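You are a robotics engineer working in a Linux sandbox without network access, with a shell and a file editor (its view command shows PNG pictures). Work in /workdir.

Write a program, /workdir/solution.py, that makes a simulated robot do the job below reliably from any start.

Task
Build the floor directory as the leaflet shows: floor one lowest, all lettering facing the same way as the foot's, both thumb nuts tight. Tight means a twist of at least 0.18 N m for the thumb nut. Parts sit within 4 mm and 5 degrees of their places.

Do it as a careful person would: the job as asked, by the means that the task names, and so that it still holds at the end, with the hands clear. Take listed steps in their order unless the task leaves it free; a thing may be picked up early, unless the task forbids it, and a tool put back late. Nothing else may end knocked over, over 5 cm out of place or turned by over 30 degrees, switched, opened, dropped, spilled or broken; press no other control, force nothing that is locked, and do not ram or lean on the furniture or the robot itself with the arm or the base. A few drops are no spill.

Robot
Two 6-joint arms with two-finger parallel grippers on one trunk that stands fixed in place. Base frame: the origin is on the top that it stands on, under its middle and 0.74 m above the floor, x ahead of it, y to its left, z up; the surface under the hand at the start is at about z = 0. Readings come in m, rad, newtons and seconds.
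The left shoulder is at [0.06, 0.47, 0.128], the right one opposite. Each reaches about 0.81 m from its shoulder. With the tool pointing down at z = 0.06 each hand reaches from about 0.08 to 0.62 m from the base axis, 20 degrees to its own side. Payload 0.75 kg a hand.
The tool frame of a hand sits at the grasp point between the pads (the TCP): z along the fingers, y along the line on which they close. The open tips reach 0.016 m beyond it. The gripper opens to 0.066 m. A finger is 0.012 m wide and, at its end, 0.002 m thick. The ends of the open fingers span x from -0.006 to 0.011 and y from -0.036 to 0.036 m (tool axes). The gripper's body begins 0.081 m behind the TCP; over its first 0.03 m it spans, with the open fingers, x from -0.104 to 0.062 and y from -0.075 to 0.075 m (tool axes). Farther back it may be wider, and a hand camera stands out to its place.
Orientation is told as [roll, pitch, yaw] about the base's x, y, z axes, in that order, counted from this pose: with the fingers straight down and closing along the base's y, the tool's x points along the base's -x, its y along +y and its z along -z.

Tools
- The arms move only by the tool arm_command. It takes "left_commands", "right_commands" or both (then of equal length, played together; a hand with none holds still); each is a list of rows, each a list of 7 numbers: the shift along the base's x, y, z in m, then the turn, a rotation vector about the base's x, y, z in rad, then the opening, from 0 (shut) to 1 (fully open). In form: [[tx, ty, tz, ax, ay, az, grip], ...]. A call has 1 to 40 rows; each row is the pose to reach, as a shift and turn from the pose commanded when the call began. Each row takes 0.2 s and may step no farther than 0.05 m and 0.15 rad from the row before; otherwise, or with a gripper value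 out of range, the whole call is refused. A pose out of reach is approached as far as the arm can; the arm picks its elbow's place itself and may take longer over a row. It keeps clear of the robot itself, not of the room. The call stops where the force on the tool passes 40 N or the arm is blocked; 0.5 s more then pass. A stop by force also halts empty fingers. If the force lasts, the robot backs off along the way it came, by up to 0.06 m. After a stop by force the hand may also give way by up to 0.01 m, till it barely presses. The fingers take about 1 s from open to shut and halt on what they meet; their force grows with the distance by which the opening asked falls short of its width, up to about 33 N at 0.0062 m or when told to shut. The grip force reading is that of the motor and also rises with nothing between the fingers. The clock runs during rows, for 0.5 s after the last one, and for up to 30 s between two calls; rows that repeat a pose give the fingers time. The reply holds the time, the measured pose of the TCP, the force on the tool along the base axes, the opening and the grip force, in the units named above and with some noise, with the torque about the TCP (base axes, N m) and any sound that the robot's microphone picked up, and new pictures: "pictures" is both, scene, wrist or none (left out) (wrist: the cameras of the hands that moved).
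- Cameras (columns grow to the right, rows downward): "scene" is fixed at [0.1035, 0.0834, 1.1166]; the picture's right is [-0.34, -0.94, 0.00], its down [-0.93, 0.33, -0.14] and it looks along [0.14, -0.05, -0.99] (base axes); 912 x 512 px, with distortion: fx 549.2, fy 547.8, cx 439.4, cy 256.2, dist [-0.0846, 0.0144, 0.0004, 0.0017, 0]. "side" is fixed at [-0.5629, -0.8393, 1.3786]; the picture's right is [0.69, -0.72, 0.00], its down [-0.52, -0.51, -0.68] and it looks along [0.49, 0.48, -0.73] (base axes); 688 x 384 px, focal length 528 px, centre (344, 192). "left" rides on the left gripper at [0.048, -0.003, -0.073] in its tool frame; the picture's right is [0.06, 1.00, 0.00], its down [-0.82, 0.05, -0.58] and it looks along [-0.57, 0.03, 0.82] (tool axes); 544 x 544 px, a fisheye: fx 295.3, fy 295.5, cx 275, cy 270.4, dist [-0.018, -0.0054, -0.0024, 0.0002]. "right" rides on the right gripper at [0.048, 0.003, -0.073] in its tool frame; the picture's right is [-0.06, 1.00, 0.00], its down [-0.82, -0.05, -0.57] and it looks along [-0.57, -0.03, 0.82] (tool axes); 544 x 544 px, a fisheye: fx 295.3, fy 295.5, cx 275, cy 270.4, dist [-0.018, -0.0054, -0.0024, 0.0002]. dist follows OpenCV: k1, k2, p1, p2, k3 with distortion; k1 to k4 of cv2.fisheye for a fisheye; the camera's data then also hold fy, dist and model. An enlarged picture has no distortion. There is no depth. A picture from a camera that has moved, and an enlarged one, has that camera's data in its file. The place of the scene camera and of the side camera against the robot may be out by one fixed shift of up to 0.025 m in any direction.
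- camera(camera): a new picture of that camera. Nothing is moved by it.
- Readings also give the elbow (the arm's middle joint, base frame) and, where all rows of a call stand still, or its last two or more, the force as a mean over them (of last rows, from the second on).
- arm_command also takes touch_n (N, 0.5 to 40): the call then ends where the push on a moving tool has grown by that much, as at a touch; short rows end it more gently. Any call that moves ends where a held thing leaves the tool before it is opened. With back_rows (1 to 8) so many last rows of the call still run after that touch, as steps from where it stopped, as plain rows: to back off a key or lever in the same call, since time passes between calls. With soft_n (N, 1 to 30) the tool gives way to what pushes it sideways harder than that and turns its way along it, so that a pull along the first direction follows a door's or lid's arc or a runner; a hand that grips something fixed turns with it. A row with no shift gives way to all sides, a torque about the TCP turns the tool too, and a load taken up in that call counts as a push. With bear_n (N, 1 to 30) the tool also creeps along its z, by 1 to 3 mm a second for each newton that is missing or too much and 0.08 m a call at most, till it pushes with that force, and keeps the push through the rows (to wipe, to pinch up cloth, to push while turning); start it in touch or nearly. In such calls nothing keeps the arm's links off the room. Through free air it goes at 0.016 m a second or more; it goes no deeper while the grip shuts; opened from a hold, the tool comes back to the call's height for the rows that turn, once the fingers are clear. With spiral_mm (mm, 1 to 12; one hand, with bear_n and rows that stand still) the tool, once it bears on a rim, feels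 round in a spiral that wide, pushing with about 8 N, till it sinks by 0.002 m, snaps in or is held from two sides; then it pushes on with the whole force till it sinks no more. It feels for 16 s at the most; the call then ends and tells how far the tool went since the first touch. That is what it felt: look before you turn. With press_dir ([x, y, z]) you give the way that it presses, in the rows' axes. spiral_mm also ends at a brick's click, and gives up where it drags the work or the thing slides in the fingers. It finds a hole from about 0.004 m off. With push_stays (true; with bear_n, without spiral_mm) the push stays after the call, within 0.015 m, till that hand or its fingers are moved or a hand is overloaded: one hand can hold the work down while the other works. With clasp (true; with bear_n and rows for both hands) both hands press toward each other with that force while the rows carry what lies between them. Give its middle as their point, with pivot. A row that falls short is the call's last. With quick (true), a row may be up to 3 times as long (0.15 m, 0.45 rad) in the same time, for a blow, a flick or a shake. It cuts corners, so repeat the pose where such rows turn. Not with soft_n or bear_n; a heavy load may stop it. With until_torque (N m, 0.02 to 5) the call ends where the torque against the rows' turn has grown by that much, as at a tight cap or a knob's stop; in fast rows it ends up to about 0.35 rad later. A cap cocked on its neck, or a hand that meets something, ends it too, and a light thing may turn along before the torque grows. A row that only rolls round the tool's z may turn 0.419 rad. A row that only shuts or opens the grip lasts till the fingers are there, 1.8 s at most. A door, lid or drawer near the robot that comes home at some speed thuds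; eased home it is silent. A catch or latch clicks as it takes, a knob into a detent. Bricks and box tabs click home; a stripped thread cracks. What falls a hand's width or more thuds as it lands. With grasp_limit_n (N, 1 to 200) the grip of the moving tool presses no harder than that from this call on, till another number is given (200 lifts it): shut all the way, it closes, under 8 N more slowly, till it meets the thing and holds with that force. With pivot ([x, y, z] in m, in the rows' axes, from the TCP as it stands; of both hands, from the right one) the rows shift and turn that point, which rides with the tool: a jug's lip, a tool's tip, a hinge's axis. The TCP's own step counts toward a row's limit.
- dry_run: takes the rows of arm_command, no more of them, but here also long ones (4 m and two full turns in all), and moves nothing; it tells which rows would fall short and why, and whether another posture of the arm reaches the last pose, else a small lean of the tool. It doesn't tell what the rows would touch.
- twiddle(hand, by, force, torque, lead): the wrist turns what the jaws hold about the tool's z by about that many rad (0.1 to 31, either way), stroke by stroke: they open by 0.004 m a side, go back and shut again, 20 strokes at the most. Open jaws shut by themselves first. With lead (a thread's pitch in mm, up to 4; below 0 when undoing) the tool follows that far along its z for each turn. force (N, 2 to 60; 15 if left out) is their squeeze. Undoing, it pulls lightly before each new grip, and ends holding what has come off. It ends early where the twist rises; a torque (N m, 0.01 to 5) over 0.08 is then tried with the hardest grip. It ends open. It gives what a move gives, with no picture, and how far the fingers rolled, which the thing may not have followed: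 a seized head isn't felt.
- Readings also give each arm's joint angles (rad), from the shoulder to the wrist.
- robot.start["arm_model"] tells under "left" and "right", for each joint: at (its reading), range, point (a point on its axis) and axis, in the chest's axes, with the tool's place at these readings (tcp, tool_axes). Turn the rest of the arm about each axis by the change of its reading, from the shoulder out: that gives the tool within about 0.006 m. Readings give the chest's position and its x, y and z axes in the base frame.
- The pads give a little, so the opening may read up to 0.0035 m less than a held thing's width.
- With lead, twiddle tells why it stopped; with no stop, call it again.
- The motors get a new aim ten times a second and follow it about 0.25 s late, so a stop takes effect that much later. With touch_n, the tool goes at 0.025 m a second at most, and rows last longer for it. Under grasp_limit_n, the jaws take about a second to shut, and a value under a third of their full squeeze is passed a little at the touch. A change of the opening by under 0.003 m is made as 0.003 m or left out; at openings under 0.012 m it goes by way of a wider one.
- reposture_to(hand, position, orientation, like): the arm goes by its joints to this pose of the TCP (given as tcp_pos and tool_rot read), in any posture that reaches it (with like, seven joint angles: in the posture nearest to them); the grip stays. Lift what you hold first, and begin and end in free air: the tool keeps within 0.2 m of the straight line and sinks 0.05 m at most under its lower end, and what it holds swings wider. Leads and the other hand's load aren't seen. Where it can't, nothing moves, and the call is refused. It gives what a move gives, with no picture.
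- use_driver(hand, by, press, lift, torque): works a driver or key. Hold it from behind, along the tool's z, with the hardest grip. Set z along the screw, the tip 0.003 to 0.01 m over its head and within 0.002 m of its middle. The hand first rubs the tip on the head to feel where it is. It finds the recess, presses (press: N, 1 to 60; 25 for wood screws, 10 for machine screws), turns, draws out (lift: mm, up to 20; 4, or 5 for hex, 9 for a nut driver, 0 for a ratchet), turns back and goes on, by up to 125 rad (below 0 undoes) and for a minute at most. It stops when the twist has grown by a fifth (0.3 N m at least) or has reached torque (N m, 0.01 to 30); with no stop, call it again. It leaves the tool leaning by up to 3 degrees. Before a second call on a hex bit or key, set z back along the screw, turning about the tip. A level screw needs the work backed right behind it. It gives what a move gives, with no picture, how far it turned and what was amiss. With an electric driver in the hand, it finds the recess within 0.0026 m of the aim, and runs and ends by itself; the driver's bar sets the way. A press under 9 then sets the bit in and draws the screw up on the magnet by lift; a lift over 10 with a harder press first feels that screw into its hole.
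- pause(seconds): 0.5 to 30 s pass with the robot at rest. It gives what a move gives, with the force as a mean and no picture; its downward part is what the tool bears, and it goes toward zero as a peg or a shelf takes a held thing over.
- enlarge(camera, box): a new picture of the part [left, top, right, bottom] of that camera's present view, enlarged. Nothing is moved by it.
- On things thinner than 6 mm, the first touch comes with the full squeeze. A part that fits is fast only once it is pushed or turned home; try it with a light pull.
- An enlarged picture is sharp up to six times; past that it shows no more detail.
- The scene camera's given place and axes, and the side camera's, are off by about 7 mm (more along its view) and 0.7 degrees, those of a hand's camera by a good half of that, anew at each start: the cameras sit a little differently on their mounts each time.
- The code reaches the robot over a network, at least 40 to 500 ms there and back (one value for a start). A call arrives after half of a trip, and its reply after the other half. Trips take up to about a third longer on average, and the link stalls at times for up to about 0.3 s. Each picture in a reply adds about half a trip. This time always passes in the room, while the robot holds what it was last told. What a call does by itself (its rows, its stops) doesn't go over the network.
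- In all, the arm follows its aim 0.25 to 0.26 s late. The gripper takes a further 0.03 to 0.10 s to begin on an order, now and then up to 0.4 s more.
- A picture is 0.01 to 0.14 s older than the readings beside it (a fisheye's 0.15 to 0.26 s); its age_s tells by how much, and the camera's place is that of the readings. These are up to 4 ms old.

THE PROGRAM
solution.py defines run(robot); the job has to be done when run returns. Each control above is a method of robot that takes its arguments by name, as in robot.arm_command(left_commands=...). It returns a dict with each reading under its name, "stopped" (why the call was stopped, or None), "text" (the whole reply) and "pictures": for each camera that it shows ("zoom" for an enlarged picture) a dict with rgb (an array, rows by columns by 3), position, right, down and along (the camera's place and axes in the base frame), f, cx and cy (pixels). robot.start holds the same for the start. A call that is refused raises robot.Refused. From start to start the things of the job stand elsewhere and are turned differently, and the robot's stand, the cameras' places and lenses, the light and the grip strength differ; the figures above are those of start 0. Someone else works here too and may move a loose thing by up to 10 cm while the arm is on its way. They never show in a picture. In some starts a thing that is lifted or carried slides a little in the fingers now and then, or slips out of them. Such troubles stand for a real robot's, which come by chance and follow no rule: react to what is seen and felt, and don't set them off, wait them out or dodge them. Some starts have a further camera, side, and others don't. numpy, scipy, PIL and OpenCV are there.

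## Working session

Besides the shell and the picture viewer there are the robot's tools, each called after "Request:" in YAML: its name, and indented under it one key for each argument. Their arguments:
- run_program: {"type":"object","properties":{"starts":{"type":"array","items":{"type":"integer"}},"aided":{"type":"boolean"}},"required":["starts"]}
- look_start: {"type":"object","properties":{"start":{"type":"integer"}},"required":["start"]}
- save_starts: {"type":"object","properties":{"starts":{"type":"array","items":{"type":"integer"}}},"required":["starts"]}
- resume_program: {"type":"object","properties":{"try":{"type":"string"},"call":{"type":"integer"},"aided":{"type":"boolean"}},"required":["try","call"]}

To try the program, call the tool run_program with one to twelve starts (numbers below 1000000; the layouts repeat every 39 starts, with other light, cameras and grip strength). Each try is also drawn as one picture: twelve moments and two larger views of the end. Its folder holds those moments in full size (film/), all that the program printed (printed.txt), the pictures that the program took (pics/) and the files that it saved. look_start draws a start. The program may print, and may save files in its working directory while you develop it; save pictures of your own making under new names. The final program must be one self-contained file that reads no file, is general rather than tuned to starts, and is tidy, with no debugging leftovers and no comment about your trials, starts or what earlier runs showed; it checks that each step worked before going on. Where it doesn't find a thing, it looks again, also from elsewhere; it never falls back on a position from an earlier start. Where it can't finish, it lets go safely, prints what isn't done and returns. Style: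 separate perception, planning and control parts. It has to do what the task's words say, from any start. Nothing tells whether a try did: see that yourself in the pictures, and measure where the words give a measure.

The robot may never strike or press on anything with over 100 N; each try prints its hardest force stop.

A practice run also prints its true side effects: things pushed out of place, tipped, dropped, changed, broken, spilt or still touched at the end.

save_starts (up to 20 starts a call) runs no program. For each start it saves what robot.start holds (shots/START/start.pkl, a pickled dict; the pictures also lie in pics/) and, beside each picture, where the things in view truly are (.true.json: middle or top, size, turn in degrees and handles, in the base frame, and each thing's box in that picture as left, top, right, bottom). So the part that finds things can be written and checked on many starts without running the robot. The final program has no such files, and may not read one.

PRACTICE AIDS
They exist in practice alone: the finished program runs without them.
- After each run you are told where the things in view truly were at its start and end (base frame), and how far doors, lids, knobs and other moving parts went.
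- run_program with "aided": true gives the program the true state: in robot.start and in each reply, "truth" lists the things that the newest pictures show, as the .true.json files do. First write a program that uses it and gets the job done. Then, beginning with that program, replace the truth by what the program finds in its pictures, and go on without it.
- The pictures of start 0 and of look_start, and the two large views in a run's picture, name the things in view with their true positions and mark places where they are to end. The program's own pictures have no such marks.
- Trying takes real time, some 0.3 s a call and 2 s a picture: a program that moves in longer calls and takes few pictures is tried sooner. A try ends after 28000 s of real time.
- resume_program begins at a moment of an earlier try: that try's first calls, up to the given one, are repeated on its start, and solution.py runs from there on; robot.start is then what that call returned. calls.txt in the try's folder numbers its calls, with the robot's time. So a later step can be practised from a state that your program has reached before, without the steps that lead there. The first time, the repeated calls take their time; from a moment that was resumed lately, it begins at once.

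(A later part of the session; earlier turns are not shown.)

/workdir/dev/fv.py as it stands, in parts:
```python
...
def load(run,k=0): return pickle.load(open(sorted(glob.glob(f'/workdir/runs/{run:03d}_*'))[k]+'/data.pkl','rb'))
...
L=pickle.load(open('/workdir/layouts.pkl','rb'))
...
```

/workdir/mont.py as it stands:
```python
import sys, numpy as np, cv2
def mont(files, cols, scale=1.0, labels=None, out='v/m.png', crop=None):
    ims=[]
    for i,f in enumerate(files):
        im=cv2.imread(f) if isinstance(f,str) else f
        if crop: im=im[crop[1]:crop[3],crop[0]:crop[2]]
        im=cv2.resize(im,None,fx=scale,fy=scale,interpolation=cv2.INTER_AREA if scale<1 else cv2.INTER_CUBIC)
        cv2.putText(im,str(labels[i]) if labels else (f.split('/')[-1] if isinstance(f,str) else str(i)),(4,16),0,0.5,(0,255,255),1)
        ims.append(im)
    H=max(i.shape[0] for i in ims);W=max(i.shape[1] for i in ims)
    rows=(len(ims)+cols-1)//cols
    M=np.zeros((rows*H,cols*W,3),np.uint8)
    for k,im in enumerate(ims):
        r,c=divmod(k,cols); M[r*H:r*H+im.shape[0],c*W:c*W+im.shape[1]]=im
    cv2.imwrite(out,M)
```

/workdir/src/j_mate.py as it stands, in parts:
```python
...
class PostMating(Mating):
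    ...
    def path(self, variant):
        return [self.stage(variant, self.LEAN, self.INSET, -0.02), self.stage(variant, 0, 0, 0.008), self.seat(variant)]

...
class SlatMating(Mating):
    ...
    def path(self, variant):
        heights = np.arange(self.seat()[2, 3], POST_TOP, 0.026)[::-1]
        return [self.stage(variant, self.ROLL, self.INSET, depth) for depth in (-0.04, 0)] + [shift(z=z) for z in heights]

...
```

```bash
cd /workdir && cat dev/fv.py dev/ck.py dev/lay.py dev/p1.py dev/sc2.py; python3 - <<'E'
import pickle
exec(open('dev/fv.py').read())
for k in sorted(L):
    t=[(x['name'],x['tilt']) for x in L[k] if x.get('tilt')]
    if t: print(k,t)
print([x for x in L[33] if 'post' in x['name'] or 'holder' in x['name']])
print([x for x in L[32] if 'post' in x['name'] or 'holder' in x['name']])
E
```

```text
import sys,glob,pickle,os,time
sys.path[:0]=['/workdir','/workdir/dev']
from mont import mont
def load(run,k=0): return pickle.load(open(sorted(glob.glob(f'/workdir/runs/{run:03d}_*'))[k]+'/data.pkl','rb'))
for f in sorted(glob.glob('/workdir/src/*.py')): exec(compile(open(f).read(),f,'exec'))
np.set_printoptions(precision=4,suppress=True,linewidth=170)
L=pickle.load(open('/workdir/layouts.pkl','rb'))
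def canvas(view,scale=1,gamma=0.8):
    im=(255*(view.rgb[...,::-1]/255)**gamma).astype(np.uint8); return cv2.resize(im,None,fx=scale,fy=scale,interpolation=cv2.INTER_CUBIC)
def dots(im,px,scale,color,r=12):
    for u in (px+.5)*scale-.5: cv2.circle(im,(int(u[0]*16),int(u[1]*16)),r,color,-1,cv2.LINE_AA,4)
def overlay(world,view,scale=1):
    im=canvas(view,scale); back=inverse(world.cameras[view.camera].pose)
    for t in world.things:
        dots(im,Fit.outline(view,t.shape,back@t.pose,world.screen(view.camera,[t]),5)[1],scale,(0,255,0))
    return im
"""load checkpoints and saved pictures offline"""
from fv import *
import json
class _R:
    Refused=Exception
class _U(pickle.Unpickler):
    def persistent_load(s,n): return _R() if n=='ROB' else globals()[n]
def ck(f): return _U(open(f,'rb')).load()
def pic(world,f,camera):
    p=json.load(open(f[:-4]+'.json')); p['rgb']=cv2.imread(f)[...,::-1].copy(); v=View(p); v.camera=camera
    if camera in HANDS: world.note_tool(camera,v.given@inverse(camera_mount(camera)),joints_for(camera,v.given@inverse(camera_mount(camera))))
    return v
from fv import *
import json
def truth(s):
    T={}
    for f in glob.glob(f'/workdir/shots/{s}/pics/*true.json'):
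        j=json.load(open(f)); j=j if isinstance(j,list) else j.get('things',[])
        for x in j: T[(x['name'],tuple(x['centre']))]=x
    for x in L[s]: T[(x['name'],tuple(x['centre']))]=x
    return list(T.values())
class Fake:
    def __init__(s,st): s.start=st
def make(s):
    st=pickle.load(open(f'/workdir/shots/{s}/start.pkl','rb')); w=World(st); X=truth(s); by=lambda n:[x for x in X if x['name']==n]
    P=lambda x,z=0:flat_pose(*x['centre'][:2],x['yaw']*DEG,z); z=np.zeros(6)
    f=by('sign foot'); w.add('foot',FOOT,None,P(f[0]) if f else flat_pose(.33,-.07,-np.pi/2),z)
    pl=by('welcome plate')[0]; rack=w.add('rack',RACK,None,P(pl)@shift(y=-.105),z)
    for n,y in zip(('blue','orange','green','grey','red','purple','yellow','plate'),RACK_SLOTS): w.add(n,PLATE if n=='plate' else SLAT,rack,shift(0,y,RACK_FLOOR),z)
    a,b=by('grooved post'); c=(np.array(a['centre'])+b['centre'])/2; d=np.array(a['centre'])-b['centre']
    h=w.add('holder',HOLDER,None,flat_pose(*c[:2],np.arctan2(d[1],d[0])),z)
    for n,x in (('first post',a),('second post',b)): w.add(n,POST,h,inverse(h.pose)@P(x,HOLDER_FLOOR),z)
    w.add('rail',RAIL,None,P(by('top rail')[0]),z)
    for n,x in zip(('first nut','second nut'),by('thumb nut')): w.add(n,NUT,None,P(x),z)
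    l=by('leaflet'); w.add('leaflet',LEAFLET,None,P(l[0]) if l else flat_pose(.66,0,-np.pi/2),z)
    for h in HANDS: w.limbs[h].read=posture(h,parking_pose(h))
    return w,Eyes(Fake(st),w)
def gs(g):
    p=apply(g.pose,PAD); return f"[{p[0]*1e3:.0f} t{np.degrees(np.arcsin(g.pose[0,2] if abs(g.pose[0,1])<.5 else g.pose[1,2])):.0f} x{g.pose[0,0]:+.0f}]"
from lay import *
z=np.zeros(6)
for s in map(int,sys.argv[1:]):
    w,eyes=make(s); foot=w.thing('foot'); out=f'{s} foot{foot.pose[:2,3]}'; t0=time.time()
    def do(thing,m):
        global out
        T=Transfer(w,thing,m)
        try: hand,g=T.pick()
        except Trouble as e: out+=f' {thing.name}:NOPICK({min(v.min() for v in T.final.values()):.0f})'; thing.attach(foot,m.seat(m.variants[0]),z); return m.variants[0]
        c,v=m.options(hand,[g])[0]; out+=f' {thing.name[:3]}:{hand[0]}{gs(g)}'
        if c==np.inf:
            thing.attach(w.tools[hand],inverse(g.pose),z)
            if thing.shape is NUT:
                P=T.relay(hand,g)
                if P is None: out+='NORELAY'
                else: thing.attach(None,P,z); out+=f'>{P[:2,3]}'; hand,g=T.pick(); out+=f'{hand[0]}{gs(g)}'
            else:
                H=T.handover(hand,g)
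                if H is None: out+='NOHANDOVER'
                else: hand=other_hand(hand); out+=f'>{gs(H[0])}{crowding([g],[H[0]])[0,0]:.0f}@{H[1][:3,3].round(2)}'; g=H[0]
            c,v=m.options(hand,[g])[0]
        out+=f'={c:.0f}'; thing.attach(foot,m.seat(v),z); return v
    sides=[-1,1]
    for n in ('first post','second post'): sides.remove(do(w.thing(n),PostMating(w,w.thing(n),sides))[0])
    for k,n in enumerate(FLOOR_COLOURS):
        m=SlatMating(w,w.thing(n),k)
        if k in (0,4): do(w.thing(n),m)
        else: w.thing(n).attach(foot,m.seat(),z)
    do(w.thing('rail'),RailMating(w,w.thing('rail'))); sides=[-1,1]
    for n in ('first nut','second nut'):
        if w.thing(n): sides.remove(do(w.thing(n),NutMating(w,w.thing(n),sides))[0])
    do(w.thing('plate'),PlateMating(w,w.thing('plate')))
    print(out,round(time.time()-t0))
from sc import *
from scipy.optimize import minimize
Q=np.array(ok+bad); y=np.r_[np.zeros(len(ok)),np.ones(len(bad))]
m=Q[:,2]>1.9; Q=Q[m]
T=np.array([tool_at('left',q) for q in Q]); y=y[m]; 
S=SHOULDER['left']
w=np.where(y>0,6,1)
def margin(p):
    B=np.array([[0,p[0],p[1],p[2]],[0,-p[0],p[1],p[2]],[p[3],0,p[4],p[5]]])*.1; P=np.einsum('nij,kj->nki',T[:,:3,:3],B[:,:3])+T[:,None,:3,3]
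    c=p[6:]*.1
    d=np.linalg.norm(P-(S[0]+c[0],S[1],c[1]),axis=-1)-B[:,3]
    d2=np.linalg.norm(P-(S[0],S[1],.128),axis=-1)-B[:,3]-c[2]
    return np.minimum(d,d2).min(1)
R=np.random.default_rng(0); res=[]
for k in range(8):
    p0=np.r_[.35,-.1,1.3,-.1,-1,2,0,.3,-.5]+R.normal(size=9)*.1
    f=lambda p:(w*np.logaddexp(0,(2*y-1)*margin(p)/.003)).sum()
    r=minimize(f,p0,method='L-BFGS-B'); res.append(r)
for best in sorted(res,key=lambda r:r.fun)[:3]:
  d=margin(best.x); print(round(best.fun),best.x.round(2).tolist(),'bad',np.percentile(d[y>0],[10,50,90,97,100]).round(3),'ok',np.percentile(d[y==0],[0,1,5,10]).round(3))
33 [('grooved post', 5)]
38 [('grooved post', 5)]
[{'name': 'grooved post', 'centre': [0.232, -0.387, 0.123], 'size': [0.02, 0.02, 0.233], 'yaw': -172.0, 'tilt': 0, 'foot_top_z': [0.006, 0.24]}, {'name': 'grooved post', 'centre': [0.243, -0.466, 0.123], 'size': [0.02, 0.02, 0.233], 'yaw': -82.0, 'tilt': 5, 'foot_top_z': [0.006, 0.24]}, {'name': 'slat holder', 'centre': [0.266, 0.23, 0.007], 'size': [0.17, 0.25, 0.014], 'yaw': -76.0, 'tilt': 0, 'foot_top_z': [0.0, 0.014], 'box': [285, -51, 522, 209]}]
[{'name': 'grooved post', 'centre': [0.118, -0.193, 0.123], 'size': [0.02, 0.02, 0.233], 'yaw': -146.0, 'tilt': 0, 'foot_top_z': [0.006, 0.24], 'box': [-8, 30, 40, 83]}, {'name': 'grooved post', 'centre': [0.157, -0.251, 0.123], 'size': [0.02, 0.02, 0.233], 'yaw': -56.0, 'tilt': 0, 'foot_top_z': [0.006, 0.24], 'box': [-19, 69, 14, 110]}, {'name': 'slat holder', 'centre': [0.366, 0.308, 0.007], 'size': [0.17, 0.25, 0.014], 'yaw': -89.0, 'tilt': 0, 'foot_top_z': [0.0, 0.014], 'box': [287, 93, 445, 268]}, {'name': 'post holder', 'centre': [0.137, -0.222, 0.015], 'size': [0.14, 0.07, 0.03], 'yaw': -56.0, 'tilt': 0, 'foot_top_z': [0.0, 0.03], 'box': [-28, -3, 83,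 137]}]
```

```bash
cd /workdir && python3 - <<'E'
exec(open('dev/fv.py').read())
print([x for x in L[38] if 'post' in x['name'] or 'holder' in x['name']])
import pickle
for s in (33,38):
    st=pickle.load(open(f'shots/{s}/start.pkl','rb')); print(st['left_tcp_pos'],st['right_tcp_pos'], list(st['pictures']))
E
ls runs/022_start111 | head -60; ls runs/022_start111/pics | head -40; grep -n "holder\|second post\|first post" runs/022_start111/log.txt | head -40
```

```text
[{'name': 'grooved post', 'centre': [0.194, -0.319, 0.123], 'size': [0.02, 0.02, 0.233], 'yaw': -168.0, 'tilt': 0, 'foot_top_z': [0.006, 0.24]}, {'name': 'grooved post', 'centre': [0.2, -0.39, 0.123], 'size': [0.02, 0.02, 0.233], 'yaw': -78.0, 'tilt': 5, 'foot_top_z': [0.006, 0.24]}, {'name': 'slat holder', 'centre': [0.33, 0.249, 0.007], 'size': [0.17, 0.25, 0.014], 'yaw': -83.0, 'tilt': 0, 'foot_top_z': [0.0, 0.014], 'box': [274, 29, 465, 255]}]
[0.3362, 0.1122, 0.2469] [0.3333, -0.1208, 0.2732] ['scene', 'right', 'left', 'side']
[0.3248, 0.1422, 0.247] [0.3298, -0.1295, 0.2474] ['scene', 'right', 'left', 'side']
calls.txt
ck_0016_26.1.pkl
ck_0034_85.6.pkl
ck_0040_106.0.pkl
ck_0055_147.6.pkl
ck_0074_201.4.pkl
ck_0083_219.0.pkl
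ck_0107_264.4.pkl
ck_0110_274.0.pkl
ck_0135_384.3.pkl
ck_0141_401.8.pkl
ck_0147_412.5.pkl
ck_0153_423.4.pkl
film
film.png
log.txt
o_0018.jpg
o_0020.jpg
o_0022.jpg
o_0024.jpg
o_0025.jpg
o_0027.jpg
o_0029.jpg
o_0031.jpg
o_0033.jpg
o_0034.jpg
o_0036.jpg
o_0038.jpg
o_0040.jpg
o_0043.jpg
o_0046.jpg
o_0047.jpg
o_0049.jpg
o_0051.jpg
o_0053.jpg
o_0055.jpg
o_0058.jpg
o_0061.jpg
o_0062.jpg
o_0064.jpg
o_0066.jpg
o_0068.jpg
o_0070.jpg
o_0072.jpg
o_0074.jpg
o_0076.jpg
o_0078.jpg
o_0083.jpg
o_0084.jpg
o_0087.jpg
o_0088.jpg
o_0090.jpg
o_0091.jpg
o_0103.jpg
o_0104.jpg
o_0107.jpg
o_0110.jpg
o_0113.jpg
o_0116.jpg
o_0117.jpg
000_left.json
000_left.png
000_right.json
000_right.png
000_scene.json
000_scene.png
000_side.json
000_side.png
006_left.json
006_left.png
010_left.json
010_left.png
016_right.json
016_right.png
020_right.json
020_right.png
023_left.json
023_left.png
026_left.json
026_left.png
029_right.json
029_right.png
032_right.json
032_right.png
033_scene.json
033_scene.png
035_left.json
035_left.png
038_left.json
038_left.png
041_right.json
041_right.png
044_right.json
044_right.png
045_scene.json
045_scene.png
048_zoom.json
048_zoom.png
051_zoom.json
051_zoom.png
25:  24   59.6   fit right holder      n=243 m=0.76 |x|=1.1 [ 0.9 -0.1 -1.5] [1.5 0.2 0.3]
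34:  25   59.6   fit scene holder      n= 93 m=0.56 |x|=0.8 [-0.5 -0.  -3.2] [-0.1  0.1  0.1]
35:  25   59.6   fit scene holder      n= 93 m=0.56 |x|=0.8 [-0.5 -0.  -3.2] [-0.1  0.1  0.1]
36:  25   59.6   fit scene holder      n= 91 m=0.60 |x|=0.3 [-1.9  1.4 -0.3] [-0.  -0.   0.2]
37:  25   59.6   CATCHUP holder False
50:  29   74.5   fit left  holder      n=103 m=0.86 |x|=1.2 [ 1.2 -2.6  3.1] [0.5 0.3 0.3]
60:  31   79.7   fit right holder      n=181 m=0.86 |x|=2.2 [0.7 1.2 0.2] [-0.5  0.1 -1. ]
70:  33   85.6   fit right holder      n= 89 m=0.82 |x|=0.5 [-0.6 -0.1  0.2] [-0. -0. -0.]
79:  34   85.6   fit scene holder      n=114 m=0.61 |x|=0.5 [-0.3 -0.1 -0.8] [ 0.  -0.1  0. ]
80:  34   85.6   fit scene holder      n=114 m=0.61 |x|=0.5 [-0.3 -0.1 -0.8] [ 0.  -0.1  0. ]
81:  34   85.6   fit scene holder      n=115 m=0.59 |x|=0.2 [-1.2  0.7  0.5] [ 0.  -0.   0.3]
82:  34   85.6   CATCHUP holder False
112:  40  106.0   fit right holder      n=448 m=0.51 |x|=1.5 [0.2 0.  0.4] [-0.3 -0.  -0.1]
113:  40  106.0   fit right holder      n=448 m=0.51 |x|=1.5 [0.2 0.  0.4] [-0.3 -0.  -0.1]
114:  40  106.0   fit right holder      n=450 m=0.52 |x|=1.0 [0.1 0.1 0.3] [-0.3 -0.  -0.4]
115:  40  106.0   CATCHUP holder False
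116:  40  106.0 TROUBLE the holder is not where it should be ['_run_module_as_main', '_run_code', '<module>', 'run', 'work', 'persist', 'inspect']
117:  40  106.0 RECOVER ['holder']
127:  43  111.0   fit scene holder      n=115 m=0.63 |x|=0.4 [-0.1  0.1 -0.2] [ 0.  -0.   0.1]
128:  43  111.0   fit scene holder      n=115 m=0.63 |x|=0.4 [-0.1  0.1 -0.2] [ 0.  -0.   0.1]
129:  43  111.0   fit scene holder      n=116 m=0.60 |x|=0.3 [-0.7  0.9  0.3] [-0.  -0.   0.5]
130:  43  111.0   CATCHUP holder False
141:  46  119.4   fit scene holder      n=115 m=0.63 |x|=0.3 [-0.2  0.2  0.2] [ 0.  -0.   0.1]
142:  46  119.4   fit scene holder      n=115 m=0.63 |x|=0.3 [-0.2  0.2  0.2] [ 0.  -0.   0.1]
143:  46  119.4   fit scene holder      n=116 m=0.63 |x|=0.3 [-0.6  0.8  0.5] [ 0.  -0.   0.5]
144:  46  119.4   CATCHUP holder False
145:  47  119.4   fit scene holder      n=115 m=0.63 |x|=0.3 [-0.1  0.2  0.2] [ 0. -0.  0.]
146:  47  119.4   fit scene holder      n=115 m=0.63 |x|=0.3 [-0.1  0.2  0.2] [ 0. -0.  0.]
147:  47  119.4   fit scene holder      n=115 m=0.65 |x|=0.2 [-0.6  0.6  0.3] [ 0.  -0.   0.5]
148:  47  119.4   CATCHUP holder False
149:  47  119.4   fit scene holder      n=116 m=0.72 |x|=1.7 [-4.1 -5.   0.8] [ 0.4  0.1 -0.2]
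150:  47  119.4  RELOCATE scene holder True [ 235.7 -422.5    0. ] [  0.    0.  -77.9]
152:  49  129.0   fit right holder      n=380 m=0.77 |x|=4.0 [ 3.3 -4.7  1.5] [-0.1 -0.6 -5.4]
178:  55  147.6   fit right holder      n=440 m=0.53 |x|=1.3 [-0.1 -1.  -1. ] [-0.3  0.1 -0.2]
179:  55  147.6   fit right holder      n=440 m=0.53 |x|=1.3 [-0.1 -1.  -1. ] [-0.3  0.1 -0.2]
180:  55  147.6   fit right holder      n=438 m=0.53 |x|=1.2 [-0.1 -0.9 -1. ] [-0.3  0.1 -0.4]
181:  55  147.6   CATCHUP holder False
182:  55  147.6 TROUBLE the holder is not where it should be ['_run_module_as_main', '_run_code', '<module>', 'run', 'work', 'persist', 'inspect']
183:  55  147.6 RECOVER ['holder']
193:  58  152.7   fit scene holder      n=116 m=0.61 |x|=0.9 [-0.2 -0.7  0.2] [ 0.  -0.1  0.1]
```

```bash
cd /workdir && python3 - <<'E'
import sys; sys.path.insert(0,'.')
from mont import mont
d='runs/022_start111/'
mont([d+'o_0024.jpg',d+'o_0031.jpg',d+'o_0040.jpg',d+'pics/000_side.png'],2,1.0,['24','31','40','side'],'v/a.png')
E
```

```text
(no output)
```

View /workdir/v/a.png

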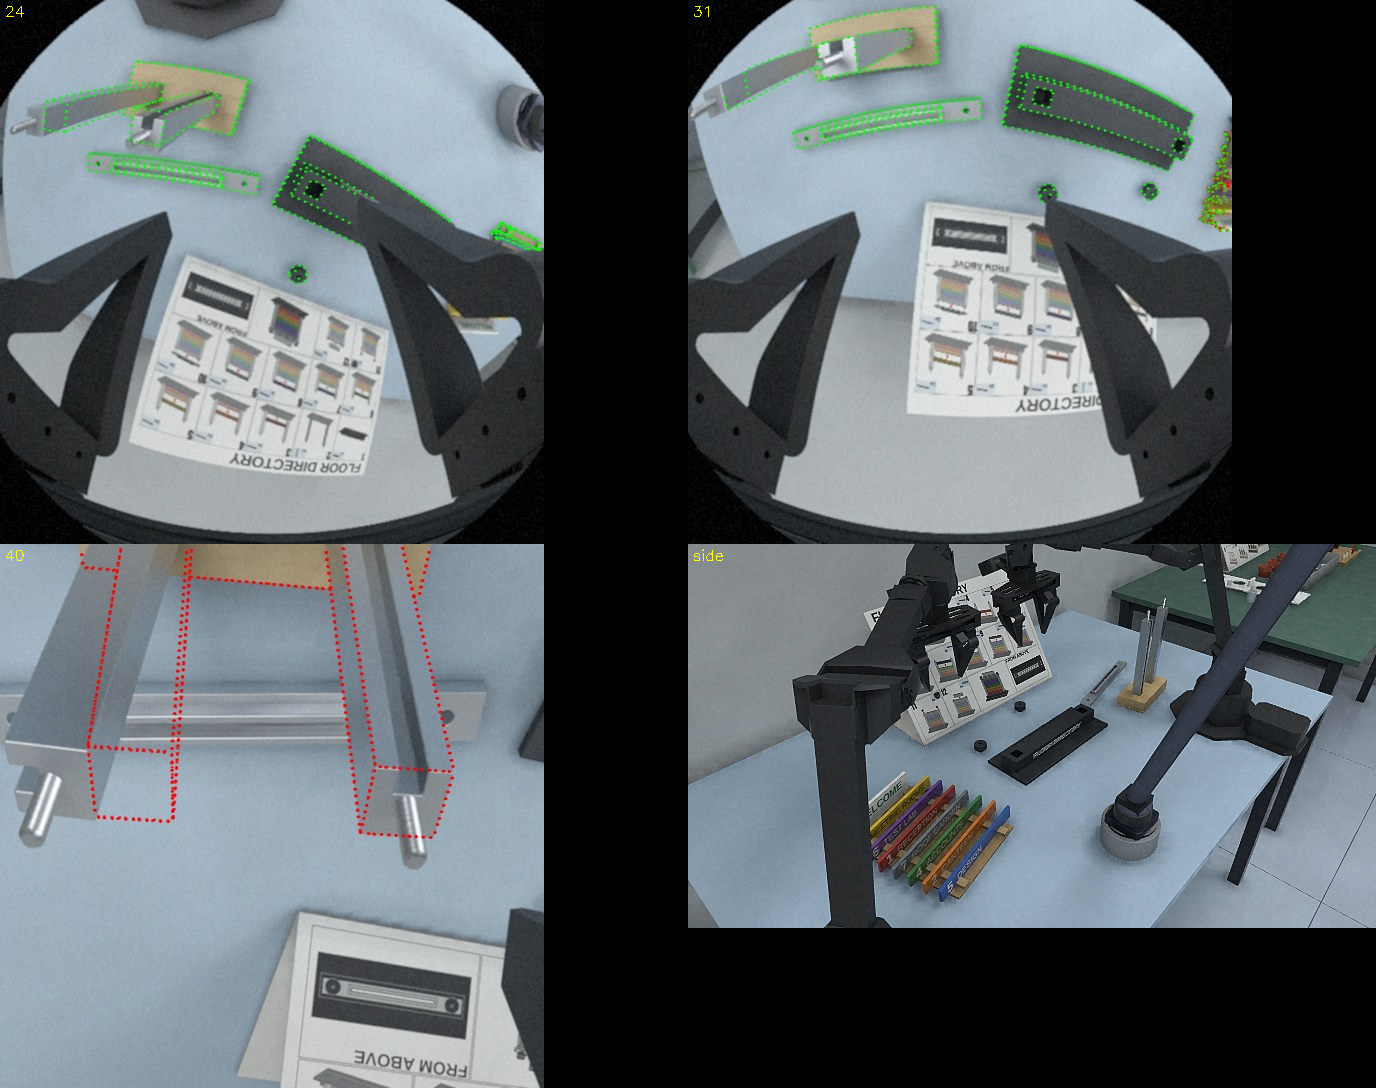

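```bash
cd /workdir && grep -n "RELOCATE\|TROUBLE\|RECOVER\|second post" runs/022_start111/log.txt | sed -n 20,70p | cut -c1-170; cat src/e_search.py | sed -n 1,85p
```

```text
363: 113  279.1  RELOCATE scene holder True [ 232.4 -426.6    0. ] [ -0.    0.1 -80.8]
383: 117  293.4  RELOCATE scene holder True [ 232.4 -427.3    0. ] [ -0.    0.1 -81.2]
384: 117  293.4   fit scene second post n= 33 m=0.58 |x|=0.7 [ 0.5  0.3 -0.1] [-0.2  0.2 -0.1]
388: 117  293.4   fit scene second post n=119 m=0.85 |x|=2.1 [ 1.7 -7.3 -0.1] [ 1.3  0.4 -0.1]
389: 117  293.4  RELOCATE scene second post True [ 373. -536.   10.] [-60.9 -74.3 -60.9]
391: 119  311.5   fit right second post n=335 m=0.34 |x|=1.2 [-0.1 -1.7 -0.1] [ 0.1 -0.   0.1]
392: 119  311.5   fit right second post n=335 m=0.34 |x|=1.2 [-0.1 -1.7 -0.1] [ 0.1 -0.   0.1]
393: 119  311.5   fit right second post n=445 m=0.70 |x|=1.2 [ 0.1 -8.1 -5.1] [ 0.2 -0.1  0.2]
394: 119  311.5   CATCHUP second post False
396: 121  315.5   fit right second post n=112 m=0.70 |x|=3.0 [-1.  -4.4 -3.5] [ 0.4 -0.1  0.3]
397: 121  315.5   fit right second post n=112 m=0.70 |x|=3.0 [-1.  -4.4 -3.5] [ 0.4 -0.1  0.3]
398: 121  315.5   fit right second post n=147 m=0.78 |x|=0.6 [-0.2 -4.4 -2.6] [ 0.6 -0.   0. ]
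399: 121  315.5   CATCHUP second post False
400: 121  315.5  RELOCATE right second post False [ 373. -536.   10.] [-60.9 -74.3 -60.9]
402: 123  330.4   fit left  second post n= 52 m=0.35 |x|=0.6 [-0.7 -0.9  1.3] [0.  0.  0.1]
403: 123  330.4   fit left  second post n= 52 m=0.35 |x|=0.6 [-0.7 -0.9  1.3] [0.  0.  0.1]
404: 123  330.4   fit left  second post n= 51 m=0.59 |x|=1.0 [-0.4 -7.9  2.4] [1. 0. 0.]
405: 123  330.4   CATCHUP second post False
406: 123  330.4   fit left  second post n= 69 m=0.64 |x|=1.2 [-2.3 -4.1 -0.9] [ 0.2 -0.  -0.3]
407: 123  330.4  RELOCATE left second post True [ 453.8 -340.1   10. ] [110.5 -29.5 110.5]
409: 125  341.2   fit right second post n=256 m=0.18 |x|=3.8 [ 3.7 -7.5  0.5] [0.8 0.  0.2]
410: 125  341.2   fit right second post n=256 m=0.18 |x|=3.8 [ 3.7 -7.5  0.5] [0.8 0.  0.2]
411: 125  341.2   fit right second post n=244 m=0.27 |x|=2.4 [  0.4 -12.    3.4] [4.9 0.1 0. ]
412: 125  341.2   CATCHUP second post False
414: 127  346.1   fit right second post n=159 m=0.11 |x|=0.3 [ 0.3 -0.8 -0.2] [0.1 0.  0. ]
415: 127  346.1   fit right second post n=159 m=0.11 |x|=0.3 [ 0.3 -0.8 -0.2] [0.1 0.  0. ]
416: 127  346.1   fit right second post n=154 m=0.12 |x|=0.8 [ 0.2 -6.3 -1.1] [0.7 0.  0. ]
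417: 127  346.1   CATCHUP second post False
418: 127  346.1   fit right second post n=107 m=0.80 |x|=0.8 [ 1.   2.6 -0.2] [ 0.3  0.4 -0.2]
419: 127  346.1  RELOCATE right second post True [ -22. -281.   10.] [106.8 -34.5 106.8]
421: 129  357.7   fit right second post n=549 m=0.10 |x|=0.7 [-0.1 -1.7 -4.8] [-0.1  0.   0. ]
422: 129  357.7   fit right second post n=549 m=0.10 |x|=0.7 [-0.1 -1.7 -4.8] [-0.1  0.   0. ]
423: 129  357.7   fit right second post n=524 m=0.10 |x|=1.5 [  0.1  11.4 -21.3] [-0.3 -0.  -0. ]
424: 129  357.7   CATCHUP second post False
426: 131  362.4   fit right second post n=148 m=0.19 |x|=0.4 [-0.  -0.1 -8.6] [-0. -0.  0.]
427: 131  362.4   fit right second post n=148 m=0.19 |x|=0.4 [-0.  -0.1 -8.6] [-0. -0.  0.]
428: 131  362.4   fit right second post n=159 m=0.25 |x|=1.5 [-0.2  9.9 22.3] [ 0.4  0.  -0. ]
429: 131  362.4   CATCHUP second post False
430: 131  362.4  RELOCATE right second post False [ -22. -281.   10.] [106.8 -34.5 106.8]
432: 133  373.0   fit right second post n=193 m=0.14 |x|=0.2 [-0.1 -0.5  3.1] [-0.  0.  0.]
433: 133  373.0   fit right second post n=193 m=0.14 |x|=0.2 [-0.1 -0.5  3.1] [-0.  0.  0.]
434: 133  373.0   fit right second post n=188 m=0.11 |x|=0.2 [-0.1 -1.4 -0.7] [-0.  0.  0.]
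435: 133  373.0   CATCHUP second post False
436: 133  373.0   fit right second post n= 90 m=0.82 |x|=1.9 [-2.2 -4.8 -4.9] [-0.1 -0.3 -1. ]
437: 133  373.0  RELOCATE right second post True [ 466.  -353.2   10. ] [-67.5  70.4  67.5]
439: 135  384.3   fit right second post n=263 m=0.63 |x|=4.6 [ 0.  -7.   0.2] [-0.  -0.2  0.1]
440: 135  384.3   fit right second post n=263 m=0.63 |x|=4.6 [ 0.  -7.   0.2] [-0.  -0.2  0.1]
441: 135  384.3   fit right second post n=268 m=0.65 |x|=1.1 [-0.7 -7.  -2.4] [-0.  -0.   0.1]
442: 135  384.3   CATCHUP second post False
443: 135  384.3   fit right second post n=262 m=0.64 |x|=1.1 [-0.5 -0.3  0. ] [ 0.  -0.   0.1]
444: 135  384.3   fit right second post n=418 m=0.69 |x|=2.2 [ 2.3 -0.5 -0.1] [ 0.   0.  -0.1]
# ======================================================================================================
# Perception: searching the table
# ======================================================================================================

def dark(colours):
    return colours.mean(-1) < -0.5


def wooden(colours):
    return colours[..., 0] - colours[..., 2] > 0.25


def plain(colours):
    return (np.abs(colours[..., 0] - colours[..., 2]) < 0.11) & (np.abs(colours.mean(-1) + 0.1) < 0.4)


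class TopView:
    """A picture redrawn as seen from straight above, in which shapes that rest on the table are sought.
    Colours are logarithms, counted from the table's."""

    CELL, CORNER, SIZE = 0.0025, np.array([-0.08, -0.66]), (340, 528)

    def __init__(self, view, camera, hidden):
        self.view, self.back, self.levels = view, inverse(camera), {}
        self.grid = self.CORNER + self.CELL * np.stack(np.indices(self.SIZE), -1)
        seen = self.seen(0.0)[2::4, 2::4]
        shown = view.shows(seen) & (np.abs(self.grid[2::4, 2::4, 0] - 0.33) < 0.4)
        shown[shown] = ~hidden(seen[shown])
        self.shown = np.kron(shown, np.ones((4, 4), bool))
        self.table = table_colour(view, camera, hidden)
        self.bare = self.tinted(plain, 0.0)

    def tinted(self, tint, height):
        """1 where the colour is of this tint, -1 where it is not, 0 where nothing is seen."""
        return np.where(tint(self.view.colours(self.seen(height)) - self.table), 1, -1).astype(np.float32) * self.shown

    def seen(self, height):
        return apply(self.back, np.dstack([self.grid, np.full(self.SIZE, height)]))

    def edges(self, height):
        """Edge strength (0 to 1) times cosine and sine of twice, and of four times, the edge's direction."""
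        level = round(height / 0.004)
        if level not in self.levels:
            image = self.view.colours(self.seen(level * 0.004))
            across_y, across_x = cv2.Sobel(image, -1, 1, 0) / 8, cv2.Sobel(image, -1, 0, 1) / 8
            parts = [(across_y ** 2 - across_x ** 2).sum(-1), -2 * (across_x * across_y).sum(-1)]
            twice = (cv2.GaussianBlur(parts[0], (0, 0), 0.9) + 1j * cv2.GaussianBlur(parts[1], (0, 0), 0.9)) * self.shown
            size = np.abs(twice) + 1e-12
            strength = np.sqrt(size) / (np.sqrt(size) + 0.03)
            maps = [strength * (twice / size) ** n / n for n in (1, 2)]
            self.levels[level] = np.array([part for m in maps for part in (m.real, m.imag)], np.float32)
        return self.levels[level]

    def candidates(self, shape, rest, tint, allowed, count):
        """The likeliest poses, within the mask allowed, of a shape that rests on the table as rest says.
        Its edges show, it has the tint, and the table round it is bare."""
        eye = apply(inverse(rest), (0, 0, 5.0))
        points, directions, _ = shape.edges_from(eye)
        keep = ~shape.hides(eye, points)
        points, directions = apply(rest, points[keep]), directions[keep] @ rest[:3, :3].T
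        level = np.flatnonzero((np.abs(directions[:, 2]) < 0.1) & (points[:, 2] < 0.06))
        half = np.abs(points[level, :2]).max(0)
        chosen = level[np.linspace(0, len(level) - 1, 48).astype(int)]
        points, headings = points[chosen], np.arctan2(directions[chosen, 1], directions[chosen, 0])
        rim = np.array([(u, v) for u in np.linspace(-1, 1, 5) for v in np.linspace(-1, 1, 5) if max(abs(u), abs(v)) == 1])
        regions = [(self.bare, rim * (half + 0.012))]
        if tint:
            regions.append((self.tinted(tint, points[:, 2].mean()), rim * half * np.resize((0.7, 0.5), (16, 1))))
        best, best_yaw = np.zeros(self.SIZE, np.float32), np.zeros(self.SIZE)
        for yaw in np.arange(0, (np.pi if norm(half) > 0.03 else 0.01), 0.007 / norm(half)):
            total, spin = np.zeros(self.SIZE, np.float32), rot_z(yaw)[:2, :2].T
            for point, angle in zip(points, headings + yaw):
                weights = np.float32([np.cos(2 * angle), np.sin(2 * angle), np.cos(4 * angle), np.sin(4 * angle)])
                total += self.fetched(np.tensordot(weights, self.edges(point[2]), 1), point[:2] @ spin)
            for image, spots in regions:
                share = sum(self.fetched(image, spot) for spot in spots @ spin)
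                total += np.where(share > 2, share, -100)
            better = total > best
            best[better], best_yaw[better] = total[better], yaw
        best[~allowed] = 0
        poses, floor = [], 0.6 * best.max()
        while len(poses) < count and best.max() > floor:
            cell = np.unravel_index(best.argmax(), self.SIZE)
            poses.append(flat_pose(*self.grid[cell], best_yaw[cell]) @ rest)
            best[np.linalg.norm(self.grid - self.grid[cell], axis=-1) < 0.012] = 0
```

```bash
cd /workdir && for d in runs/022_start1*; do echo $d $(grep FINAL $d/log.txt | grep "rail\|plate\|post\|grey" | cut -c13- | sed 's/FINAL//; s/  */ /g' | tr '\n' ' '); done; ls runs/022_start101 | grep -v "^o_\|^ck_"; cat src/a_head.py | sed -n 1,139p
```

```text
runs/022_start100
runs/022_start101 rail [ 0. -1.2 219.5] [-0.3 -0.1 0.3] grey [ 0.2 -0.5 192.1] [-0.3 0. 0.1] plate [ -0. -1.4 229.7] [-0. -0. 0.3] first post [107.6 0.6 8.1] [ 0.5 -0.3 179.4] second post [-107.9 0.4 8.2] [ 0.3 -0.1 0.4]
runs/022_start102 rail [ 0.1 0.1 219.6] [ -0. 1.1 -179.8] grey [ 0.3 0.6 192.5] [-0.2 0.1 -0.1] plate [ -0.2 0.3 229.6] [ 0.9 -0. 0.2] first post [108. 0.1 8.5] [ -0.3 -0.2 -180. ] second post [-107.9 0.1 8.4] [ 0. -0.1 -0.5]
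runs/022_start103 grey [ 0.2 -0.1 192.4] [-0.2 -0. -0.1] plate [ 0.9 -0.3 229.7] [0.9 0. 0.1] rail [ 0.3 -0.4 219.7] [-0.3 -0. -0.1] first post [108.1 0.1 8.4] [ 0.2 -0.2 179.8] second post [-108.3 -0.2 8.4] [ 0. 0. -0.4]
runs/022_start104 rail [ 0.8 0.5 219.5] [ -0. 0.7 -179.2] grey [ 0.5 0.4 192.6] [-0.2 0.1 0. ] plate [ 1.6 0.4 229.6] [0.6 0. 0.8] first post [108.3 0.1 8.3] [ 0.3 0.1 179.6] second post [-108.4 -0. 8.6] [ 0. 0.1 -0.4]
runs/022_start105 grey [ -0.2 -0.4 192.2] [ 0.4 -0. -0. ] plate [ -0.2 -1.2 229.7] [ 0. -0. 0.3] rail [ 0. -1.1 219.5] [ -0. -1.1 -179.8] first post [108.3 0.2 8.4] [ 0.1 -0.2 179.9] second post [-108.3 -0.1 8.4] [ 0. -0.1 -0.3]
runs/022_start106
runs/022_start107 rail [ 0.2 1.2 219.9] [ -0.1 0.2 -179.8] grey [ 0.3 1. 192.4] [-0.2 0.1 -0.1] plate [ 1.1 1.4 229.8] [0. 0. 0.1] first post [108.1 0.2 8.5] [ 0.3 0.3 179.8] second post [-108.4 0.1 8.2] [-0.2 -0.1 0.2]
runs/022_start108
runs/022_start109
runs/022_start110 grey [ 0.2 0.2 192.2] [-0.2 0. 0.1] plate [ 1. 0.4 229.7] [ 1.2 -0. 0.2] rail [ 0.3 -0. 219.6] [ 0.2 -1.2 -179.8] first post [107.7 0.2 8.3] [ 0.5 0. 179.9] second post [-108.3 0.3 8.3] [ 0.2 -0.1 0.4]
runs/022_start111
calls.txt
film
film.png
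log.txt
pics
printed.txt
solution.py
"""Builds the floor directory: two posts, seven slats, the top rail, two thumb nuts, the welcome plate.

The arms' readings are off by millimetres and degrees, so every grasp and every mating is aimed by
fitting the parts' edges in the pictures, relative to the fingers that the same pictures show.

Parts of this file: geometry, perception, planning, control, and the job itself.
"""
import collections
import contextlib
import functools
import itertools

import cv2
import numpy as np
from scipy.optimize import linear_sum_assignment
from scipy.spatial import ConvexHull
from scipy.spatial.transform import Rotation

# ======================================================================================================
# Geometry
# ======================================================================================================

DEG = np.pi / 180
MM = 0.001
HANDS = ("left", "right")
EX, EY, EZ = np.eye(3)
DOWN = np.diag([-1.0, 1.0, -1.0])
BOX_CORNERS = np.array(list(itertools.product((-1, 1), repeat=3)))


def turn(vector):
    """Rotation matrix of a rotation vector."""
    x, y, z = vector
    angle = (x * x + y * y + z * z) ** 0.5
    if angle < 1e-12:
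        return np.eye(3)
    k = np.array([[0, -z, y], [z, 0, -x], [-y, x, 0]]) / angle
    return np.eye(3) + np.sin(angle) * k + (1 - np.cos(angle)) * (k @ k)


def turn_vector(matrix):
    return Rotation.from_matrix(matrix[:3, :3]).as_rotvec()


def rot_x(angle):
    return turn((angle, 0, 0))


def rot_y(angle):
    return turn((0, angle, 0))


def rot_z(angle):
    return turn((0, 0, angle))


def frame(rotation=None, origin=(0, 0, 0)):
    pose = np.eye(4)
    if rotation is not None:
        pose[:3, :3] = rotation
    pose[:3, 3] = origin
    return pose


def shift(x=0.0, y=0.0, z=0.0):
    return frame(None, (x, y, z))


def flat_pose(x, y, yaw, z=0.0):
    return frame(rot_z(yaw), (x, y, z))


def inverse(pose):
    back = pose[:3, :3].T
    return frame(back, -back @ pose[:3, 3])


def apply(pose, points):
    return np.asarray(points, float) @ pose[:3, :3].T + pose[:3, 3]


def small_move(six, about=(0, 0, 0)):
    """A shift (first three numbers) and a turn (last three) about a point."""
    rotation = turn(six[3:])
    return frame(rotation, six[:3] + np.asarray(about) - rotation @ about)


def adjoint(pose):
    """Takes a small move in this frame to the same move in the outer frame, about that frame's origin."""
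    rotation = pose[:3, :3]
    return np.block([[rotation, np.cross(pose[:3, 3], rotation.T).T], [np.zeros((3, 3)), rotation]])


def difference(goal, pose):
    """Shift and turn, in base axes, that take pose to goal."""
    return np.r_[goal[:3, 3] - pose[:3, 3], turn_vector(goal[:3, :3] @ pose[:3, :3].T)]


def displaced(pose, six):
    return frame(turn(six[3:]) @ pose[:3, :3], pose[:3, 3] + six[:3])


def between(start, goal, share):
    return displaced(start, share * difference(goal, start))


def raised(pose, height):
    return shift(z=height) @ pose


def along_x(places, y, z):
    return [np.array([x, y, z]) for x in places]


def spread(shift_mm, turn_degrees):
    """Six standard deviations, in m and rad; each argument is one number or three."""
    return np.r_[np.ones(3) * shift_mm * MM, np.ones(3) * turn_degrees * DEG]


def norm(vector):
    return float(np.linalg.norm(vector))


def unit(vector):
    return np.asarray(vector, float) / norm(vector)


def wrap(angle):
    return (angle + np.pi) % (2 * np.pi) - np.pi


def yaw_of(pose):
    return float(np.arctan2(pose[1, 0], pose[0, 0]))


def lean_of(pose):
    return float(np.arccos(np.clip(pose[2, 2], -1, 1)))
```

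```bash
cd /workdir && grep -n "purple" runs/022_start109/log.txt | head -5; awk '$1>=392 && $1<=415' runs/022_start109/log.txt | grep -v "^ *[0-9]* *[0-9.]*   fit .* post\|ink" | cut -c1-190 | head -60; for d in runs/022_start1*; do echo $d $(grep -c "CATCHUP.*True" $d/log.txt) $(grep "CATCHUP.*True" $d/log.txt | awk '{print $4}' | tr '\n' ' '); done
```

```text
66:  29   57.0   ink purple 267 206 65 - - - 28 30 44 - - -
67:  29   57.0   fit left  purple      n=182 m=0.99 |x|=0.7 [-0.1  0.4  0.1] [ 1.2  0.  -0. ]
591: 353  623.7 STEP purple
592: 353  623.7 CLOSE_ON left purple pad[-51.6   0.   14. ] z[0.34, 0.0, -0.94] x[0.9, -0.0, 0.3]
599: 356  632.0   fit left  purple      n=160 m=0.99 |x|=0.3 [ 0.1 -0.1 -0. ] [0.2 0.  0. ]
 392  700.3   fit left  purple      n=136 m=0.99 |x|=0.6 [0.5 0.3 2.5] [ 0.1 -2.1  0.2]
 393  700.3   fit right purple      n= 92 m=0.80 |x|=1.1 [ 0.4  0.5 -2.4] [ 0.1  1.7 -0.1]
 393  700.3  measured [  2.2  -0.8 261.8] [33.6 -0.3  0. ] sd [ 0.9  0.7  0.5 22.5  4.   3. ] pad[-54.7  -0.1  18.3] z[0.31, -0.02, -0.95] x[1.0, 0.0, 0.3]
 393  700.3   fit right purple      n= 92 m=0.82 |x|=0.5 [0.5 0.3 0. ] [ 0.1  0.  -0.1]
 397  707.8  hover False [-1.5 -0.9  1.4 -1.5 -0.   1.5] F [-1.2  5.1 -1.8]
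 398  707.8   fit left  foot        n=746 m=0.93 |x|=1.2 [-0.2 -0.9 -0.2] [-0.2 -0.1  0. ]
 398  707.8   fit left  foot        n=748 m=0.93 |x|=1.0 [-0.3 -0.9 -0.1] [-0.2 -0.2 -0. ]
 398  707.8   CATCHUP foot False
 398  707.8   fit left  purple      n=134 m=1.00 |x|=0.4 [-0.   0.   0.2] [ 0.1 -0.   0.1]
 399  707.8   fit right purple      n=123 m=0.86 |x|=1.3 [ 1.1  0.7 -0.4] [ 0.5 -0.2  0. ]
 399  707.8  measured [ -0.8   1.4 247.3] [33.5 -0.   0.2] sd [ 0.7  0.6  0.4 16.8  2.8  2.5] pad[-54.8  -0.2  18.2] z[0.3, -0.03, -0.95] x[1.0, 0.0, 0.3]
 399  707.8   worst second post [-0.7  0.5 -0.3]
 399  707.8   worst first post [-1.1  0.2 -0.2]
 402  714.2  hover True [ 0.  -0.2 -0.5  0.  -0.3 -0.3] F [-0.6  0.2 -2.2]
 403  715.8  slide [-0.1 -0.2  0.4] [-0.1  0.2  0.1] F [ 3.4 -9.8  3.8]
 404  717.4  slide [-1.  -0.9  6.5] [ 0.3 -0.4 -0.4] F [  6.1 -14.8   4.3]
 405  719.1  slide [-0.7 -0.8  7.9] [ 0.3 -0.6  0. ] F [ 1.9 -3.1  5.5]
 406  723.5  slide [-0.1 -2.5  6.7] [ 0.2 -0.4 -1.1] F [-7.3 12.6 -6. ]
 407  729.3  slide [-0.2 -2.   6.4] [ 0.3 -0.6 -1. ] F [-11.1  15.7  -7.7]
 408  729.3   fit left  foot        n=263 m=0.86 |x|=1.4 [-0.3 -0.7 -0.2] [ 0.   0.  -0.3]
 408  729.3   fit left  foot        n=280 m=0.80 |x|=2.5 [-0.3 -0.4 -0.4] [-0.6 -0.   0.1]
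 408  729.3   CATCHUP foot False
 408  729.3   fit left  purple      n=130 m=0.94 |x|=1.0 [ 0.9 -0.6  3.4] [-0.2 -3.3 -0.5]
 409  729.3   fit right purple      n=115 m=0.89 |x|=0.8 [ 0.4 -0.9  0.3] [-1.1  0.1 -0.2]
 409  729.3  measured [  1.7  -3.1 214.3] [-1.2 -3.4 -1.7] sd [ 0.9  0.5  0.7 14.8  4.9  2.8] pad[-55.4  -0.   17.6] z[0.26, -0.0, -0.97] x[1.0, 0.0, 0.3]
 409  729.3  off [ 1.9 -0.   3.1  1.5 -6.2 15.5]
 409  729.3 WITHDRAW
 409  729.3 TROUBLE out of the left arm's reach ['fit', 'work', 'withdraw', 'slide', 'line', 'joints_at']
 409  729.3 RECOVER []
 409  729.3 CHECKPOINT trouble real 1267
 412  734.2   fit scene foot        n=228 m=0.91 |x|=1.5 [0.  0.3 0. ] [-0.2 -0.   0.1]
 412  734.2   fit scene rack        n=256 m=0.81 |x|=1.7 [-0.2 -1.  -0.9] [-0.   0.   0.1]
 412  734.2   fit scene holder      n= 37 m=0.89 |x|=0.1 [-0.  -0.  -0.2] [-0.  0. -0.]
 412  734.2   fit scene rail        n=145 m=0.89 |x|=0.2 [ 0.2 -0.  -0.7] [-0.  0.  0.]
 412  734.2   fit scene first nut   n= 13 m=1.00 |x|=0.1 [ 0.1  0.  -0.1] [ 0. -0.  0.]
 412  734.2   fit scene second nut  n= 11 m=1.00 |x|=0.1 [ 0.  -0.1 -0.1] [ 0. -0. -0.]
 413  739.8  travel left [354.7 574.6 331.2] err [-14.7 -14.6 -11.2]
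 414  744.4  travel right [ 340.5 -559.2  319.1] err [-0.5 -0.8  0.9]
 415  744.4   fit scene foot        n=405 m=0.34 |x|=0.2 [-0.  0.  0.] [ 0. -0. -0.]
 415  744.4   fit scene foot        n=405 m=0.34 |x|=0.2 [-0.  0.  0.] [ 0. -0. -0.]
 415  744.4   fit scene foot        n=382 m=0.62 |x|=6.4 [-14.9  -2.6   0.1] [ -0.2   0.  -14.9]
 415  744.4   CATCHUP foot False
 415  744.4   fit scene rack        n=298 m=0.86 |x|=1.1 [-0.  -0.5 -0.5] [-0.   0.   0.1]
 415  744.4   fit scene holder      n= 54 m=0.96 |x|=0.2 [ 0.  -0.1 -0.2] [-0. -0. -0.]
 415  744.4   fit scene rail        n=145 m=0.85 |x|=0.2 [ 0.2 -0.1 -0.7] [-0.  0. -0.]
 415  744.4   fit scene first nut   n= 13 m=1.00 |x|=0.1 [ 0.1 -0.1 -0. ] [ 0. -0.  0.]
 415  744.4   fit scene second nut  n= 11 m=1.00 |x|=0.1 [ 0.  -0.1 -0. ] [ 0. -0. -0.]
 415  744.4   fit scene foot        n=364 m=0.85 |x|=2.7 [-9.  -5.3 -0.1] [-1.1  0.5 -0.4]
 415  744.4  RELOCATE scene foot True [341.1 -10.3   0. ] [  -0.1    0.1 -105.6]
 415  744.4 RECOVERED
 415  744.4 BROUGHT ('left', -1)
 415  744.4 CHECKPOINT brought real 1298
runs/022_start100 4 red orange foot foot
runs/022_start101 6 foot foot foot foot foot foot
runs/022_start102 0
runs/022_start103 0
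runs/022_start104 2 foot foot
runs/022_start105 12 orange orange orange orange yellow foot foot green green green blue rack
runs/022_start106 1 orange
runs/022_start107 0
runs/022_start108 4 red rack rack yellow
runs/022_start109 3 rack foot purple
runs/022_start110 10 foot foot orange orange foot foot foot foot foot green
runs/022_start111 0
```

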